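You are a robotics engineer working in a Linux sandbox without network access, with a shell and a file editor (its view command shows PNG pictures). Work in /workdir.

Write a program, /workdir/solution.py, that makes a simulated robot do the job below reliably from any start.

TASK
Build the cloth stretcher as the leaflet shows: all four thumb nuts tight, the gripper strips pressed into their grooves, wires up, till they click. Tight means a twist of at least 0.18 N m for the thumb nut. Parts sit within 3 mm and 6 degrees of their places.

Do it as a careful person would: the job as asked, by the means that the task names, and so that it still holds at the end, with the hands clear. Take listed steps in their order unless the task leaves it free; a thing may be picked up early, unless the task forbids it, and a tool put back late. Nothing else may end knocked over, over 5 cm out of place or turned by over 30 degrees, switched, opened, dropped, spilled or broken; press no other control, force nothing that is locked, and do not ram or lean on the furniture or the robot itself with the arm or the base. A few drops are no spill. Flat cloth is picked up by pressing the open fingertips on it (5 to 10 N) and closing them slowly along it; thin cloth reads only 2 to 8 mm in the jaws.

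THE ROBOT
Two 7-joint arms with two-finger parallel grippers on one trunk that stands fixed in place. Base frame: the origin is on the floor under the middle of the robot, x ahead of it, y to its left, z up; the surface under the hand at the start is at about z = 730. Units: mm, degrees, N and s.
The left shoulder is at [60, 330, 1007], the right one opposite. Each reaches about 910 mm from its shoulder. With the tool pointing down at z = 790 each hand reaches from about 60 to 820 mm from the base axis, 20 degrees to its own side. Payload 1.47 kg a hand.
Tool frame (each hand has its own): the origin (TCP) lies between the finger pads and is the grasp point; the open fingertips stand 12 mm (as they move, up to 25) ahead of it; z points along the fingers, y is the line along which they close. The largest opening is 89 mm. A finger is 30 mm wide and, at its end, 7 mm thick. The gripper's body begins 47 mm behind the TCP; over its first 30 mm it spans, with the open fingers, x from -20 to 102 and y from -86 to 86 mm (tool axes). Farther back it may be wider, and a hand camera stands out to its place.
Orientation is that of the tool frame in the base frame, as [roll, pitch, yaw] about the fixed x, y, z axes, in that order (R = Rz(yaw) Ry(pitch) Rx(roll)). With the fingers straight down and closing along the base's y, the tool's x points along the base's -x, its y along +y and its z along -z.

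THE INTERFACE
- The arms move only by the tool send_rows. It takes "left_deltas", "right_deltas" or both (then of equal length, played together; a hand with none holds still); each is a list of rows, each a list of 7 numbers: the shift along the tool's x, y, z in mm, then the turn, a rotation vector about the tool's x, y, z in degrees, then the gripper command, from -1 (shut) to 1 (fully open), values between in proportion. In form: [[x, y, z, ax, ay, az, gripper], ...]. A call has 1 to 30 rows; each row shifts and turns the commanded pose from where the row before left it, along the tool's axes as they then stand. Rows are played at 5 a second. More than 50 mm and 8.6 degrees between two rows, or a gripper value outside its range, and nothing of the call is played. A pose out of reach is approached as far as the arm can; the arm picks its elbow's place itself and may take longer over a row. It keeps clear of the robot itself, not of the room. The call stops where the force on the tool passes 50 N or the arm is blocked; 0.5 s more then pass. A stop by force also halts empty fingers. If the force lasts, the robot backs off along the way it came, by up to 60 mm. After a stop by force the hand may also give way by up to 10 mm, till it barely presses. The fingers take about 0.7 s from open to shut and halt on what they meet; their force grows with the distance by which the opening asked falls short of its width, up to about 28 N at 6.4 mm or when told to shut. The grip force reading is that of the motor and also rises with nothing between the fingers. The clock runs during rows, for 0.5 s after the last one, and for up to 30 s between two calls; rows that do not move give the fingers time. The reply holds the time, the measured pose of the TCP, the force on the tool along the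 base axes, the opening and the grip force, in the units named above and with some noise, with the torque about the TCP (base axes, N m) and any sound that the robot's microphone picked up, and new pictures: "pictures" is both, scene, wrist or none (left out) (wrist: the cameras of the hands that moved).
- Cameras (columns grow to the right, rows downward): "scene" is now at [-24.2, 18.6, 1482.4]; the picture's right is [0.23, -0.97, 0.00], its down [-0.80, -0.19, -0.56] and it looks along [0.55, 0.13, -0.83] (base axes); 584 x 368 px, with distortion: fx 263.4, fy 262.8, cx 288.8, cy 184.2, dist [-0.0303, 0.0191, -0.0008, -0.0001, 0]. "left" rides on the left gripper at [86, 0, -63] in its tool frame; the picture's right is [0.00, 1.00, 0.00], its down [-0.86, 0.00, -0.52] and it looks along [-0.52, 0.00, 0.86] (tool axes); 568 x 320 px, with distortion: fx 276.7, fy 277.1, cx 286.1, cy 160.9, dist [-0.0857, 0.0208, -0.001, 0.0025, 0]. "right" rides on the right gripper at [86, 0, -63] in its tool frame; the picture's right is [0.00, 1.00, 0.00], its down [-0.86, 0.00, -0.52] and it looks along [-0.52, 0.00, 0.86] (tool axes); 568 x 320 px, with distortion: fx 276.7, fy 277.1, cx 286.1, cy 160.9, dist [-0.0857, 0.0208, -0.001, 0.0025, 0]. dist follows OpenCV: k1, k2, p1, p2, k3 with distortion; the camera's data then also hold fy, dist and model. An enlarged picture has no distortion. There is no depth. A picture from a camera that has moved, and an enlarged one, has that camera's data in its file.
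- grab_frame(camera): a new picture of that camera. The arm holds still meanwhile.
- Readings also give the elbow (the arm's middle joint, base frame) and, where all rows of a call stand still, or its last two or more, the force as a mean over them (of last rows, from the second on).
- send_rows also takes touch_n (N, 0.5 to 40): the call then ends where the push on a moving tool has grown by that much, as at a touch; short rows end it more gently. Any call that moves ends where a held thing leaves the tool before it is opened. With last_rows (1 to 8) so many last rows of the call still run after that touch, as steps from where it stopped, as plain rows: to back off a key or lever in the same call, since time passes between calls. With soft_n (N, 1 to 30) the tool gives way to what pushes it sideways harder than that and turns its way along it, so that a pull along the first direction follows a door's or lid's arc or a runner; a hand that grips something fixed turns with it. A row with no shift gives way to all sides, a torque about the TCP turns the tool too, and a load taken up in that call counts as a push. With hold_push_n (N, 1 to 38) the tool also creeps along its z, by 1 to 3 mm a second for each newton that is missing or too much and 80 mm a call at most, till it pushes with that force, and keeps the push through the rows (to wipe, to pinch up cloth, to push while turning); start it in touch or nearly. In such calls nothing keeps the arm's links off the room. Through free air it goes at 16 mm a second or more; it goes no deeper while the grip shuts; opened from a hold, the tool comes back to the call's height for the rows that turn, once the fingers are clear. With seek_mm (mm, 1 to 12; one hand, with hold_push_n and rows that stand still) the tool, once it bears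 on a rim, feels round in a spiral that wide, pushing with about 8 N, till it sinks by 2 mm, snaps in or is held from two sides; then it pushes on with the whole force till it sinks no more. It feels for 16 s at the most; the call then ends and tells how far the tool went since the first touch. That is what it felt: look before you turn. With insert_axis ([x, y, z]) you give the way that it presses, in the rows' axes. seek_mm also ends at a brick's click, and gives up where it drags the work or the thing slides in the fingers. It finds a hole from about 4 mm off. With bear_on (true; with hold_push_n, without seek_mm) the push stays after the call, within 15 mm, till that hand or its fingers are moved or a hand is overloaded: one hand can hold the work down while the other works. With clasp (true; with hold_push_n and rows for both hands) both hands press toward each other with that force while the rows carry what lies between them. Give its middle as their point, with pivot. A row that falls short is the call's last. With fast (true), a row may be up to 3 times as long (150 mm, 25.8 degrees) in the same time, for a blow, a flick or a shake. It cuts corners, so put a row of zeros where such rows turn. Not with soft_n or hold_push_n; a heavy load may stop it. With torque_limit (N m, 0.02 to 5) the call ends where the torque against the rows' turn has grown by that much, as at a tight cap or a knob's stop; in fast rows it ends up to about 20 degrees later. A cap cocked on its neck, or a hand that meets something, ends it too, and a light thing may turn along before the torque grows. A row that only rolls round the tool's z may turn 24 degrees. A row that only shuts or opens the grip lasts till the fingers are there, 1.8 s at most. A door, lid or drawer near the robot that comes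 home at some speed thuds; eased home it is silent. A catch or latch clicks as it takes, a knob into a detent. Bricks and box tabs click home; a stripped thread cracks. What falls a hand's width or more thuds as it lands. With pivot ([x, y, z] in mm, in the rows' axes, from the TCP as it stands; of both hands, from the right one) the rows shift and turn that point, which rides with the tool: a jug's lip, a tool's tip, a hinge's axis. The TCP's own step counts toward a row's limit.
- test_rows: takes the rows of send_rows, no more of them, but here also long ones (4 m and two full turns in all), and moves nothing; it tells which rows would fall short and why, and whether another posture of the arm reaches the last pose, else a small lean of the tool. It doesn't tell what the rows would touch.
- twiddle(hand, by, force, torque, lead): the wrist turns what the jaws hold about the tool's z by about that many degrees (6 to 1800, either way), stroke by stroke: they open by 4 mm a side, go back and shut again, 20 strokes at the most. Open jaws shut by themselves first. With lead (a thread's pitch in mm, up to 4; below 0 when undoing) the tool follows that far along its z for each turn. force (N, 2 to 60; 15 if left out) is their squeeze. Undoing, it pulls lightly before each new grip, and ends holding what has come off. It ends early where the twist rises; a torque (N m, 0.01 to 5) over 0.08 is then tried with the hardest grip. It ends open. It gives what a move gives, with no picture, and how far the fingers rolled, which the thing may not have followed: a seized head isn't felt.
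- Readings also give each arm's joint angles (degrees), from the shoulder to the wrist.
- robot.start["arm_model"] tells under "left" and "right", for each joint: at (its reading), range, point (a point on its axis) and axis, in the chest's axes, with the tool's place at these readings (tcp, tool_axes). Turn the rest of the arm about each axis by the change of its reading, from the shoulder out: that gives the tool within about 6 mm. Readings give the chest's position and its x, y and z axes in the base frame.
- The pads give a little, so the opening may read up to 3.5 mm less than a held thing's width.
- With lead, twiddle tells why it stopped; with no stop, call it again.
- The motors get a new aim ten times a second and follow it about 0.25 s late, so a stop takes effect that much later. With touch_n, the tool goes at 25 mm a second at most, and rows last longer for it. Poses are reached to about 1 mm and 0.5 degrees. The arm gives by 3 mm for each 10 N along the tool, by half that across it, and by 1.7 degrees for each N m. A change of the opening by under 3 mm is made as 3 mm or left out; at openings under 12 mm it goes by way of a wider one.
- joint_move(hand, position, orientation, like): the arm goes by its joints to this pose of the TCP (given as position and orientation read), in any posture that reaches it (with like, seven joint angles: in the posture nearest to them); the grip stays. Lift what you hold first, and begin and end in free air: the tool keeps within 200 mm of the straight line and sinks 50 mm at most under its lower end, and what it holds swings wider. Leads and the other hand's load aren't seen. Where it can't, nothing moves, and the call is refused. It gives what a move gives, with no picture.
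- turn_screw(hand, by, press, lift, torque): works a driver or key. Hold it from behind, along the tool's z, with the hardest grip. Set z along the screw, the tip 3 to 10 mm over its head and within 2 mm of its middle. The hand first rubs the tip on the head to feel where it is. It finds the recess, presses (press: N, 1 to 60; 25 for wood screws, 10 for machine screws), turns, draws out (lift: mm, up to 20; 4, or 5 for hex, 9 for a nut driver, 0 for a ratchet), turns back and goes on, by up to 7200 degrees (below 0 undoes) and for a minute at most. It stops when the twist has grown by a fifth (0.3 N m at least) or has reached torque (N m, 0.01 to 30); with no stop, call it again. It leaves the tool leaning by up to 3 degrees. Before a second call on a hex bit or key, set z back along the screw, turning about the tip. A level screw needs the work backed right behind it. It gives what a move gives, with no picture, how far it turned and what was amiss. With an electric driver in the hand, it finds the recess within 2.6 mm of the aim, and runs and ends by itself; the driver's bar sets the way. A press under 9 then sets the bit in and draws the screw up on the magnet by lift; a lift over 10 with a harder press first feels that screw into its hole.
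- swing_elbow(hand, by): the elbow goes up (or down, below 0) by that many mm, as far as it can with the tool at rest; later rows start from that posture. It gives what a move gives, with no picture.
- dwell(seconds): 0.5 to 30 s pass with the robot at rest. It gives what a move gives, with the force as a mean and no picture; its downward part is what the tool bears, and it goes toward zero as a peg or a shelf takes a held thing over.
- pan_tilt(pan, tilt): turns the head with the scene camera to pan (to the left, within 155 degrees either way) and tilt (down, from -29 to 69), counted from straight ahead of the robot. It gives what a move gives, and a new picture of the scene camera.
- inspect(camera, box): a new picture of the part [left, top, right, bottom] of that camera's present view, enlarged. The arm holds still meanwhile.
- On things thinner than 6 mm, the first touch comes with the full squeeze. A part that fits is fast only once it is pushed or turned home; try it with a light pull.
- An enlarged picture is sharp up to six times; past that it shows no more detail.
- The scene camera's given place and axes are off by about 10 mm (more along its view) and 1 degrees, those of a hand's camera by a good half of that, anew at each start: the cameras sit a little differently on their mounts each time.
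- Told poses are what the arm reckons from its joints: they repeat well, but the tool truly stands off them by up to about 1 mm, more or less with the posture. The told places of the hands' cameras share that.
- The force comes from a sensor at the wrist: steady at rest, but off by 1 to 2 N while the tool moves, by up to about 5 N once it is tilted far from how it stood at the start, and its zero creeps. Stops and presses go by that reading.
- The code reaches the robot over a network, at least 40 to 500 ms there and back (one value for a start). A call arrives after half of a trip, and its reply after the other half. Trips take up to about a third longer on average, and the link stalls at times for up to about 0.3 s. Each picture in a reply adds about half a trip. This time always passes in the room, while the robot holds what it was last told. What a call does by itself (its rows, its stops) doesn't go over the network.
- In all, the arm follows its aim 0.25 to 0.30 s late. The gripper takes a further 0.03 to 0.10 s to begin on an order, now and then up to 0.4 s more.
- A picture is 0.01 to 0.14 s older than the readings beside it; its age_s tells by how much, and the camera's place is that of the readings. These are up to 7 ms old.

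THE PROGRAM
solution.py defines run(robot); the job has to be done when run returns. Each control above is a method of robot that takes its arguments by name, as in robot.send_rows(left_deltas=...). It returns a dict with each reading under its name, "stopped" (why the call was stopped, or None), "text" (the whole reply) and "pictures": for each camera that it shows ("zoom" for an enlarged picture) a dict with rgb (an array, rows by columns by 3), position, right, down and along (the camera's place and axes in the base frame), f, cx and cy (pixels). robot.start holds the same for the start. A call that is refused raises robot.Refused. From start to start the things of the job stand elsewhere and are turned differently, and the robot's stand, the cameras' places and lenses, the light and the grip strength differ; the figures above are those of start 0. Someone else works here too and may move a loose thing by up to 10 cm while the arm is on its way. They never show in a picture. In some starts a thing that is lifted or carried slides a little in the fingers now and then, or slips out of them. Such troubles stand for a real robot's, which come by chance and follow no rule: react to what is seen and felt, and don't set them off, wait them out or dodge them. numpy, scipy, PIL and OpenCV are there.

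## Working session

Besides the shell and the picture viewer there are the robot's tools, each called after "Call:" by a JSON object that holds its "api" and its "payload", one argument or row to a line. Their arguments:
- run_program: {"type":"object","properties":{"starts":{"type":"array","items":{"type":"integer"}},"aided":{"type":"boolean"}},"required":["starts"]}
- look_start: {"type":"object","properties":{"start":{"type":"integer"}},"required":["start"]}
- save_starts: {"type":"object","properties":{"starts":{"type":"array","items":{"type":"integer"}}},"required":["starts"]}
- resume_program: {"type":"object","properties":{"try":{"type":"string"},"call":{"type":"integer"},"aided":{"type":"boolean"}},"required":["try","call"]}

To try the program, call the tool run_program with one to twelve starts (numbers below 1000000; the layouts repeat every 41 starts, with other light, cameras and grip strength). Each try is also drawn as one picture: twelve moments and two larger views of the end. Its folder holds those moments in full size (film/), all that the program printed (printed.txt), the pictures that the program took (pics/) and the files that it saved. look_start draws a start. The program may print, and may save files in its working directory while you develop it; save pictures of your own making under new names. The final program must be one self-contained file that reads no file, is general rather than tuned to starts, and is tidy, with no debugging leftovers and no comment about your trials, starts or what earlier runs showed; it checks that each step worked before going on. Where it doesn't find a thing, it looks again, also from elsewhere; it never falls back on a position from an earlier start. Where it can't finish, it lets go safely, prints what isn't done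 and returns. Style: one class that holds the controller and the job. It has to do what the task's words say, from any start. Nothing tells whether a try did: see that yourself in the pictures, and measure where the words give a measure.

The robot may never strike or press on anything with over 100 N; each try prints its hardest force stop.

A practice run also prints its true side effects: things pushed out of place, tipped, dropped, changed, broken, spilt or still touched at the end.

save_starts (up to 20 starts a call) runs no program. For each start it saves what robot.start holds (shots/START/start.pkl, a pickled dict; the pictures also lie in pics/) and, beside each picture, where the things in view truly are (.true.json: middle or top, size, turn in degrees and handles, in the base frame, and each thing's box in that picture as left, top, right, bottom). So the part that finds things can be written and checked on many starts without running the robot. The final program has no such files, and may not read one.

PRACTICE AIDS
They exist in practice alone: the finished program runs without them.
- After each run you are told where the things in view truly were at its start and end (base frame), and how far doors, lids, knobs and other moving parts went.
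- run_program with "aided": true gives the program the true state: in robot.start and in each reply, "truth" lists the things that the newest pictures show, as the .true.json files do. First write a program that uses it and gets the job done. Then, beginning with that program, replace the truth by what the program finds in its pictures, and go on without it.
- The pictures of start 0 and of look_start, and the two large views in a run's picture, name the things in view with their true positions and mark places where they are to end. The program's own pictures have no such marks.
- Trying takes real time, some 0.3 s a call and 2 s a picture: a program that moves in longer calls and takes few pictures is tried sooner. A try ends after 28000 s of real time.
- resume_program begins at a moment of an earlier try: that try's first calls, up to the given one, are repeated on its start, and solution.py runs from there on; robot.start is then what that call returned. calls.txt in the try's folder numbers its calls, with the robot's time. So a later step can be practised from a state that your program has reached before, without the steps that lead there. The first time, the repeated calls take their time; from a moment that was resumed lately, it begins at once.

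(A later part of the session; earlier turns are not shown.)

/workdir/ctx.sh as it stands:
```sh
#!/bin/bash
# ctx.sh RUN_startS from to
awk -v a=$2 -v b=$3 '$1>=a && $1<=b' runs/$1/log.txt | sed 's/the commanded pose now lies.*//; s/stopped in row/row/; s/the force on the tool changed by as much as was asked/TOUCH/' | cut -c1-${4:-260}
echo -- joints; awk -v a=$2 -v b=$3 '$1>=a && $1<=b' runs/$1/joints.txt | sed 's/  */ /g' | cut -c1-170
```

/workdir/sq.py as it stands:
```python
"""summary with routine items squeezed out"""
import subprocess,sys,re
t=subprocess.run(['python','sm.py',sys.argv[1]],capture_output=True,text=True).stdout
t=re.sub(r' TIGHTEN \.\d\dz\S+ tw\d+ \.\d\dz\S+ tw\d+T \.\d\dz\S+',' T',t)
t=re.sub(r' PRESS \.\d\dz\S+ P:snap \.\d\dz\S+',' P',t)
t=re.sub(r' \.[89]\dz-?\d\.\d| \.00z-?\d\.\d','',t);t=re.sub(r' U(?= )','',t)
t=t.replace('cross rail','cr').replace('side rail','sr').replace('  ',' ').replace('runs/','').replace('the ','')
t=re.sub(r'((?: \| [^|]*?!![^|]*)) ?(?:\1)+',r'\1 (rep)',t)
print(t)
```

```bash
cd /workdir; sed -i "s/t=re.sub(r' PRESS .*/t=re.sub(r' PRESS( \\\\.\\\\d\\\\dz\\\\S+)? P:snap',' P',t);t=re.sub(r' \\\\((t?o?o?l|l) went since[^)]*\\\\)','',t)/" sq.py; python sq.py 041 | cut -c1-1500
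```

```text
041_start106 SWEEP (strip nut) ASIDE brace PD ASIDE nut PD | cheek: 6 p-1 | cheek: 12 p9 p9 f4 9 p9 9 p9 0 | brace: 15 p0 | cr: 0 | cr: -0 | sr: 1 | sr: -0 | nut: !!nut is no longer where it was!! | nut: 6 T | nut: 7 T | nut: 6 T | nut: ASIDE nut PD 6 T | strip: ASIDE strip ROLL !!fingers did not close well on strip!! PD | strip: ASIDE strip ROLL PD 2 P | strip: 5 p5 f2 P | strip: 1 PRESS P:snap | strip: 5 p4 p2 P END cpu 398.08 real 2696.45
041_start124 ASIDE brace PD | cheek: 5 p-0 | cheek: 11 p9 p10 f0 | brace: 22 p14 p1 | cr: -1 | cr: -1 | sr: -0 | sr: 0 | nut: 6 T | nut: 6 T | nut: 6 T | nut: 6 T | strip: 4 p1 P | strip: 4 P | strip: 2 P | strip: 2 P END cpu 142.51 real 2044.97
041_start125 SWEEP (nut) ASIDE brace PD | cheek: 0 | cheek: 1 | brace: 20 p17 f1 | cr: 0 | cr: 1 | sr: 0 | sr: 0 | nut: 11 p12 f6 T | nut: ASIDE nut PD 6 .79z6.1 T | nut: ASIDE nut PD 6 T | nut: ASIDE nut PD 6 T | strip: 2 P | strip: 5 p5 f3 .79z0.5 PRESS .71z3.7 !!strip does not sit in its place!! ASIDE strip PD | strip: 2 P | strip: 6 p5 f1 P | strip: 3 .79z0.7 P END cpu 269.62 real 2359.93
041_start126 ASIDE brace PD ASIDE strip PD ASIDE nut PD | cheek: 1 | cheek: 11 p1 | brace: <208 heard: thud | stopped in row 8 (left hand): held thing l> !!brace slipped out of fingers!! SWEEP (brace) | brace: ASIDE brace ROLL !!brace is no longer where it was!! PD ASIDE nut PD | brace: ASIDE brace ROLL !!brace is no longer where it was!! PD SWEEP (brace) (rep) | brace: ASIDE brace ROLL PD -2 SLIDE [-60. -15.] | cr: 32 p31 p2 p2 | cr: 0 | sr: 1 | sr: 11 p0 | nut: 6 T | nut: ASIDE nut PD 11 p10 f5 15 p15 f6 T | nut: 6 T | nut: ASIDE nut PD 11 p11 f6 T | strip: 2 P | strip: 3 P | strip: 2 P | strip: 2 PRESS P:snap SLIDE [62.18 18.23] END cpu 523.05 real 3222.95
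041_start127 ASIDE brace PD | cheek: 5 p0 | cheek: 13 p10 p9 f3 p3 10 p10 12 p11 f3 p4 11 p-0 | brace: 17 p0 | cr: -0 | cr: -0 | sr: -0 | sr: 8 p0 | nut: 6 T | nut: 12 p11 f6 T | nut: !!fingers did not close well on nut!! | nut: 6 T | nut: ASIDE nut PD 6 T | strip: 3 P | strip: 5 p5 f1 P | strip: 2 P | strip: 1 !!strip does not sit in its place!! ASIDE strip PD | strip: 4 p2 P END cpu 207.53 real 2180.97
041_start128 ASIDE brace PD | cheek: 0 | cheek: 0 | brace: 42 p1 SLIDE [-55. 5.] | cr: -0 | cr: ASIDE cr PD <236 stopped in row 11 (left hand): held thing left tool;> !!cr slipped out of fingers!! | cr: -1 | sr: -0 | sr: 8 p5 p5 -0 | nut: 7 T | nut: 6 T | nut: 6 T | nut: ASIDE nut PD 7 T | strip: 2 P | strip: 6 p2 P | strip: <665 heard: thud | stopped in row 9 (right hand): held thing > !!strip slipped out of fingers!! | strip: ASIDE strip ROLL PD 3 p2 P | strip: 1 P SLIDE [49.38 -3.9 ] END cpu 217.79 real 2143.58
041_start129 ASIDE brace PD | cheek: 6 p5 f-2 | cheek: 11 p-0 | brace: 15 p14 f-1 | cr: 0 | cr: -0 | sr: 5 p1 | sr: 1 | nut: 6 T | nut: 12 p11 f6 T | nut: ASIDE nut PD 6 T | nut: 12 p12 f6 T | strip: 1 P | strip: 2 P | strip: 4 p4 f1 P | strip: 2 P END cpu 143.12 real 1837.31
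041_start130 ASIDE brace PD | cheek: 0 | cheek: 1 | brace: 21 p19 p19 f0 | cr: -0 | cr: <230 heard: thud | stopped in row 9 (left hand): held thing l> !!cr slipped out of fingers!! | cr: 0 | sr: ASIDE sr PD 0 | sr: -0 | nut: 6 T | nut: ASIDE nut PD 11 p6 T | nut: ASIDE nut PD <493 stopped in row 13 (left hand): held thing left tool;> !!nut slipped out of fingers!! | nut: ASIDE nut PD 12 p13 f5 T | nut: 10 p9 T | strip: 2 P | strip: 2 P | strip: 8 p5 p5 f3 PRESS P:snap | strip: 6 p2 !!strip does not sit in its place!! ASIDE strip PD | strip: 2 P END cpu 252.10 real 2307.12
041_start131 ASIDE brace PD | cheek: 9 p8 f-0 | cheek: 1 | brace: 37 p0 | cr: -0 | cr: -0 | sr: 4 p0 | sr: 14 p14 f0 | nut: 13 p7 T | nut: 13 p12 f7 T | nut: ASIDE nut PD 13 p12 f7 T | nut: 12 p12 f7 T | strip: ASIDE strip PD !!strip has slid too far in fingers!! PD | strip: 5 p3 f1 P | strip: 6 p6 f3 6 p6 f2 P | strip: 6 p6 f2 P | strip: 3 p4 f2 P END cpu 239.56 real 2505.59
041_start132 SWEEP (strip) ASIDE brace PD ASIDE strip PD ASIDE nut PD | cheek: -0 | cheek: 11 p8 p-0 | brace: 1 SLIDE [-30. -20.] | cr: 26 p0 | cr: 0 | sr: 10 p0 | sr: 7 p5 f-1 | nut: 11 p11 f6 T | nut: 5 T | nut: ASIDE nut PD 6 T | nut: 7 T | strip: 2 P | strip: !!no strip lies where one was seen!! SWEEP (strip) | strip: 3 p1 P | strip: 2 PRESS P:snap | strip: !!no loose strip is in sight!! SWEEP (strip) | strip: ASIDE strip ROLL PD 4 p2 P END cpu 623.58 real 3159.60
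041_start133 SWEEP (nut) ASIDE brace PD | cheek: 0 | cheek: <134 stopped in row 5 (right hand): held thing left tool;> !!cheek slipped out of fingers!! | cheek: 9 p9 f3 9 p9 9 9 p8 f3 9 p9 f4 <272 stopped in row 4 (right hand): held thing left tool;> !!cheek slipped out of fingers!! SWEEP (cheek) | cheek: 0 | brace: 20 p19 f18 20 p0 SLIDE [-10. -10.] | cr: ASIDE cr PD 0 | cr: ASIDE cr PD -0 | sr: 2 | sr: <573 stopped in row 9 (left hand): held thing left tool; > !!sr slipped out of fingers!! | sr: <595 stopped in row 6 (left hand): held thing left tool; > !!sr slipped out of fingers!! | sr: -0 | nut: <652 heard: thud | stopped in row 8 (right hand): held thing > !!nut slipped out of fingers!! | nut: 6 T | nut: 6 T | nut: 6 T | nut: ASIDE nut PD 6 T | strip: 1 P | strip: 5 p2 P | strip: 1 P | strip: -2 PRESS P:snap END cpu 254.67 real 2291.05
041_start172 ASIDE brace PD | cheek: 1 | cheek: 1 | brace: 43 p32 p31 f24 p31 1 | cr: 0 | cr: 0 | sr: 7 p-1 | sr: 1 | nut: 7 T | nut: ASIDE nut PD 11 p10 f6 T | nut: 7 T | nut: 7 T | strip: ASIDE strip !!fingers did not close well on strip!! | strip: 1 P | strip: 2 P | strip: 2 P | strip: ASIDE strip DRAG strip 4 p3 P END cpu 275.10 real 2309.70
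```

```bash
cd /workdir && grep "stock\|swept\|identify\|TROUBLE\|SWEEP\|put_down" runs/041_start132/log.txt | grep -v "kind=nut\|rail\|cheek\|brace" | cut -c1-230
```

```text
49 t98 identify {kind=strip pose=[841.97 388.14 741.58  27.03 114.14 116.52] tint=0.58} {share=0.46 count=213} tilt 89.44
49 t98 SWEEP (strip)
67 t163 swept [611.98 90.3 ] 18.79 ({kind=strip pose=[ 396.9  -131.72  736.48   64.34   76.23   71.47] tint=0.85} 0.46)
72 t194 identify {kind=strip pose=[ 401.22 -192.29  736.34   67.81   71.52   71.52] tint=0.99} {share=0.86 count=213} tilt 90.00
76 t216 identify {kind=strip pose=[ 413.09 -192.11  735.54  -65.52  -69.51   70.02] tint=0.98} {share=0.85 count=200} tilt 87.72
76 t216 stock 85.68 ch[602 -88]0.91 ch[ 603 -142]0.90 si[451 418]0.99 si[575 420]0.98 cr[648 440]0.97 cr[822 427]0.96 br[604 262]1.00 st[ 690 -198]1.00 st[ 642 -254]0.96 st[436 108]0.91 nu[453 -53]1.00 nu[ 506 -345]1.00 nu[ 766 -1
88 t261 put_down left [602.52 274.8  736.35   0.     0.01  -0.13]
100 t280 identify {kind=strip pose=[436.33 107.59 736.62  -0.     0.    83.5 ] tint=0.93} {share=0.88 count=182} tilt 0.00
107 t293 put_down left [ 451.65 -184.83  736.37    0.01    0.01   89.95]
124 t333 put_down left [ 501.63 -209.88  736.36   -0.01    0.01  -90.05]
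518 t1312 put_down right [ 576.72 -109.94  736.35    0.      0.01   44.95]
614 t1763 identify {kind=strip pose=[ 452.07 -185.16  736.57    0.     -0.     90.15] tint=0.98} {share=0.86 count=205} tilt 0.00
657 t1840 identify {kind=strip pose=[ 426.75 -185.56  749.05   74.75  -70.73  -69.52] tint=0.97} {share=0.67 count=200} tilt 94.15
657 t1840 TROUBLE no strip lies where one was seen
672 t1869 SWEEP (strip)
685 t1906 swept [586.73 72.75] 22.23
698 t1956 swept [491.88 60.13] 22.54
711 t2006 swept [771.88 59.88] 20.35
725 t2058 swept [ 491.61 -229.87] 10.23 ({kind=strip pose=[ 415.97 -190.78  737.18   70.16  -66.77  -66.94] tint=0.98} 0.92)
729 t2074 identify {kind=strip pose=[ 426.99 -187.23  750.2    74.42  -70.62  -69.12] tint=0.97} {share=0.70 count=200} tilt 93.99
740 t2108 swept [ 771.61 -230.12] 18.75
754 t2157 swept [492.18 390.13] 18.02
765 t2191 swept [772.18 389.88] 17.59 ({kind=strip pose=[775.29 289.94 740.25  69.71  68.22  70.35] tint=0.65} 0.45)
769 t2214 identify {kind=strip pose=[791.05 275.99 742.69 -57.63 -57.95  75.62] tint=0.72} {share=0.53 count=201} tilt 74.62
784 t2258 swept [ 491.35 -509.87] 17.19
795 t2293 swept [ 771.35 -510.12] 19.77
810 t2337 swept [492.38 610.13] 18.11
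821 t2372 swept [772.38 609.88] 17.13
821 t2372 stock 265.17 st[ 689 -198]0.98 st[ 642 -254]0.98 3
829 t2405 identify {kind=strip pose=[ 641.94 -254.15  736.32   -0.      0.    168.9 ] tint=1.00} {share=0.86 count=182} tilt 0.00
876 t2487 identify {kind=strip pose=[ 690.79 -198.77  736.17    0.     -0.     -0.11] tint=0.99} {share=0.90 count=204} tilt 0.00
916 t2562 TROUBLE no loose strip is in sight
928 t2569 SWEEP (strip)
941 t2605 swept [586.54 72.62] 19.25
954 t2652 swept [491.88 60.13] 17.58 ({kind=strip pose=[ 412.79 -147.9   733.41   75.89   75.72   64.69] tint=0.84} 0.58)
959 t2682 identify {kind=strip pose=[ 414.24 -191.23  736.49   70.69  -67.05  -67.05] tint=0.98} {share=0.92 count=177} tilt 90.00
963 t2706 identify {kind=strip pose=[ 415.86 -191.34  736.36   70.76  -66.93  -66.93] tint=0.98} {share=0.80 count=180} tilt 90.00
963 t2706 stock 83.53 st[ 409 -192]0.89e 3
967 t2731 identify {kind=strip pose=[ 415.23 -191.16  736.72   70.71  -67.    -67.  ] tint=1.00} {share=0.88 count=202} tilt 90.00
986 t2796 put_down right [ 451.68 -159.83  736.37   -0.01    0.01  -90.05]
998 t2822 identify {kind=strip pose=[ 451.93 -156.96  736.22    0.      0.    -90.  ] tint=0.97} {share=0.86 count=203} tilt 0.00
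```

```bash
cd /workdir && ./ctx.sh 041_start126 205 520 230 | grep "identify\|seize\|TROUBLE\|take \|feel\|SWEEP\|put_down\|reach" | cut -c1-200 | head -50
```

```text
207 t409 feel {share=0.97 count=38} moved [-0. 0.03 -0.04 0.01 0.02 0.06]
208 t411 TROUBLE the brace slipped out of the fingers
220 t417 SWEEP (brace)
239 t482 identify {kind=brace pose=[656.15 201.62 742.61 -89.7    8.56  -8.55] tint=0.89} {share=0.91 count=356} tilt 90.00
243 t492 identify {kind=nut pose=[ 823.25 -116.49  734.64    0.      0.      0.31] tint=0.82} {share=0.91 count=154} tilt 0.00
248 t522 identify {kind=brace pose=[656.52 201.43 742.71 -89.7    8.55  -8.54] tint=0.99} {share=0.92 count=441} tilt 90.00
248 t522 take brace left {tool=[ -9.82 -26.57  18.   -88.56  18.82 -18.82] cost=2.04} 43.00 4.21 [0. 0. 0.]
250 t530 seize {share=1.00 count=96} 0.99
255 t538 feel {share=0.88 count=50} moved [-0.02 0.04 0.06 -0.04 -0.01 0.08]
257 t543 feel {share=0.77 count=50} moved [ 0. 0.01 -0.04 0. 0.01 -0. ]
259 t546 seize {share=0.26 count=53} 0.90
259 t546 TROUBLE the brace is no longer where it was
261 t548 feel {share=0.76 count=50} moved [-0.01 0. -0.02 0. 0.01 -0. ]
262 t551 put_down left [656.52 201.43 742.71 -89.7    8.55  -8.54]
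264 t556 feel {share=0.89 count=50} moved [-0.01 0. 0.08 -0.02 -0.01 0.04]
266 t558 feel {share=0.86 count=50} moved [ 0.01 -0.01 0.09 -0.01 -0.01 0.02]
287 t594 identify {kind=nut pose=[ 823.42 -116.31  734.53    0.      0.    176.46] tint=0.86} {share=0.90 count=154} tilt 0.00
287 t594 take nut right {tool=[   2.35    2.66   31.93   60.01 -133.08   19.5 ] cost=2.94} 40.00 3.87 [0. 0. 0.]
289 t617 seize {share=0.94 count=54} 0.97
294 t625 feel {share=0.83 count=70} moved [ 0.04 0.08 0.04 0.01 -0. 0.01]
294 t625 put_down right [ 627.25 -135.04  734.42   -0.01    0.01 -135.04]
296 t629 feel {share=0.86 count=70} moved [-0.01 0.07 0. 0.01 -0. 0.01]
304 t643 identify {kind=brace pose=[657.2  200.83 742.89 -89.7    8.62  -8.61] tint=0.91} {share=0.88 count=353} tilt 90.00
304 t643 take brace left {tool=[-14.2  -23.95  18.   -86.76  28.19 -28.19] cost=2.94} 43.00 5.21 [0. 0. 0.]
310 t660 seize {share=1.00 count=93} 0.99
315 t668 feel {share=0.98 count=64} moved [ 0.04 -0.06 0.1 0.02 0.02 -0.04]
317 t674 feel {share=0.98 count=64} moved [-0.08 -0.01 0.05 0.03 -0.01 -0.04]
319 t678 seize {share=0.27 count=55} 0.84
319 t678 TROUBLE the brace is no longer where it was
321 t679 feel {share=0.97 count=64} moved [-0.03 0.02 0.05 0.01 0. -0.01]
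322 t683 put_down left [657.2  200.83 742.89 -89.7    8.62  -8.61]
341 t711 feel {share=0.98 count=84} moved [-6.38 0.14 7.22 -0.07 -1.48 0.07]
351 t723 feel {share=1.00 count=108} moved [-3.93 -0.04 0.03 -0.02 -3.2 0.02]
372 t759 identify {kind=nut pose=[ 556.19 -414.88  741.9    91.51    3.5     2.57] tint=1.00} {share=0.93 count=167} tilt 91.57
372 t759 SWEEP (brace)
404 t843 identify {kind=brace pose=[654.33 201.1  742.39  11.5  121.62 121.62] tint=0.93} {share=0.98 count=378} tilt 90.00
409 t858 identify {kind=brace pose=[654.82 200.59 742.66  11.51 121.6  121.61] tint=0.98} {share=0.92 count=441} tilt 90.00
409 t858 take brace left {tool=[   9.82   23.57   18.    -24.24 -114.04  114.04] cost=1.64} 43.00 3.91 [0. 0. 0.]
411 t865 seize {share=1.00 count=94} 0.99
416 t873 feel {share=0.92 count=48} moved [ 0.21 -0.02 0.09 -0.01 0.01 0.01]
418 t878 feel {share=0.92 count=48} moved [-0.1 0.01 0.04 -0.02 -0.02 0.03]
420 t882 seize {share=0.23 count=51} 0.91
420 t882 TROUBLE the brace is no longer where it was
422 t883 feel {share=0.90 count=48} moved [-0.01 0. 0.05 -0.01 -0.01 0.02]
423 t887 put_down left [654.82 200.59 742.66  11.51 121.6  121.61]
425 t892 feel {share=0.95 count=48} moved [-0.04 0.01 0.1 -0.02 -0.02 0.02]
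427 t894 feel {share=0.94 count=48} moved [ 0. 0.01 0.11 -0.01 -0.02 0.02]
444 t908 SWEEP (brace)
478 t1004 identify {kind=brace pose=[653.97 200.28 742.49  11.11 121.83 121.83] tint=0.84} {share=0.98 count=383} tilt 90.00
486 t1023 identify {kind=brace pose=[654.56 199.88 742.66  11.12 121.82 121.82] tint=0.99} {share=0.92 count=437} tilt 90.00
```

```bash
cd /workdir && ls && wc -l src/*.py && cat build.py && cat ed.py && cat sol_main.py
```

```text
__pycache__
build.py
cal.pkl
core.py
ctx.sh
dev.py
devjob.py
e1.py
e10.py
e11.py
e12.py
e13.py
e14.py
e15.py
e16.py
e17.py
e18.py
e19.py
e2.py
e20.py
e21.py
e22.py
e23.py
e24.py
e25.py
e26.py
e27.py
e28.py
e3.py
e4.py
e5.py
e6.py
e7.py
e8.py
e9.py
ed.py
exp1.py
exp2.py
g1.py
g2.py
g3.py
g4.py
ins.py
kin0.py
lg.sh
mo1.pkl
mo2.pkl
mont.py
o1.py
o2.py
off.py
ol.py
pics
q.py
runs
sd.py
shots
show.py
show2.py
sm.py
sol_main.py
sol_stress.py
solution.py
sq.py
src
start0
t1.py
t10.py
t11.py
t12.py
t13.py
t14.py
t15.py
t16.py
t17.py
t18.py
t19.py
t2.py
t20.py
t21.py
t22.py
t23.py
t24.py
t25.py
t26.py
t27.py
t28.py
t29.py
t3.py
t30.py
t31.py
t32.py
t33.py
t34.py
t35.py
t36.py
t37.py
t38.py
t39.py
t4.py
t40.py
t41.py
t42.py
t43.py
t44.py
t45.py
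t46.py
t47.py
t48.py
t49.py
t5.py
t50.py
t6.py
t7.py
t8.py
t9.py
truth.py
v
vis0.py
   389 src/00_head.py
   305 src/10_class.py
   217 src/20_see.py
   539 src/30_find.py
   400 src/40_pick.py
   261 src/50_build.py
    56 src/60_fasten.py
    80 src/70_run.py
  2247 total
import glob
open('/workdir/core.py','w').write(''.join(open(f).read() for f in sorted(glob.glob('/workdir/src/*.py'))))
def sub(f,a,b,n=1):
    s=open(f).read();assert a in s,(f,a);open(f,'w').write(s.replace(a,b,n))
def cut(f,a,b,new):
    s=open(f).read();i=s.index(a);j=s.index(b,i) if b else len(s);open(f,'w').write(s[:i]+new+s[j:])
H,C,S,F,P,B,N,R=['/workdir/src/'+x+'.py' for x in ('00_head','10_class','20_see','30_find','40_pick','50_build','60_fasten','70_run')]
import sys
sys.path.insert(0,'/workdir')
from devjob import *
def run(robot):
    j=Dev(robot)
    try:
        j.run();j.keep('end',[]);j.note('END','cpu',time.process_time(),'real',time.time()-j.t0)
    except Exception as e:
        j.note(traceback.format_exc());print('FAIL',e)
```

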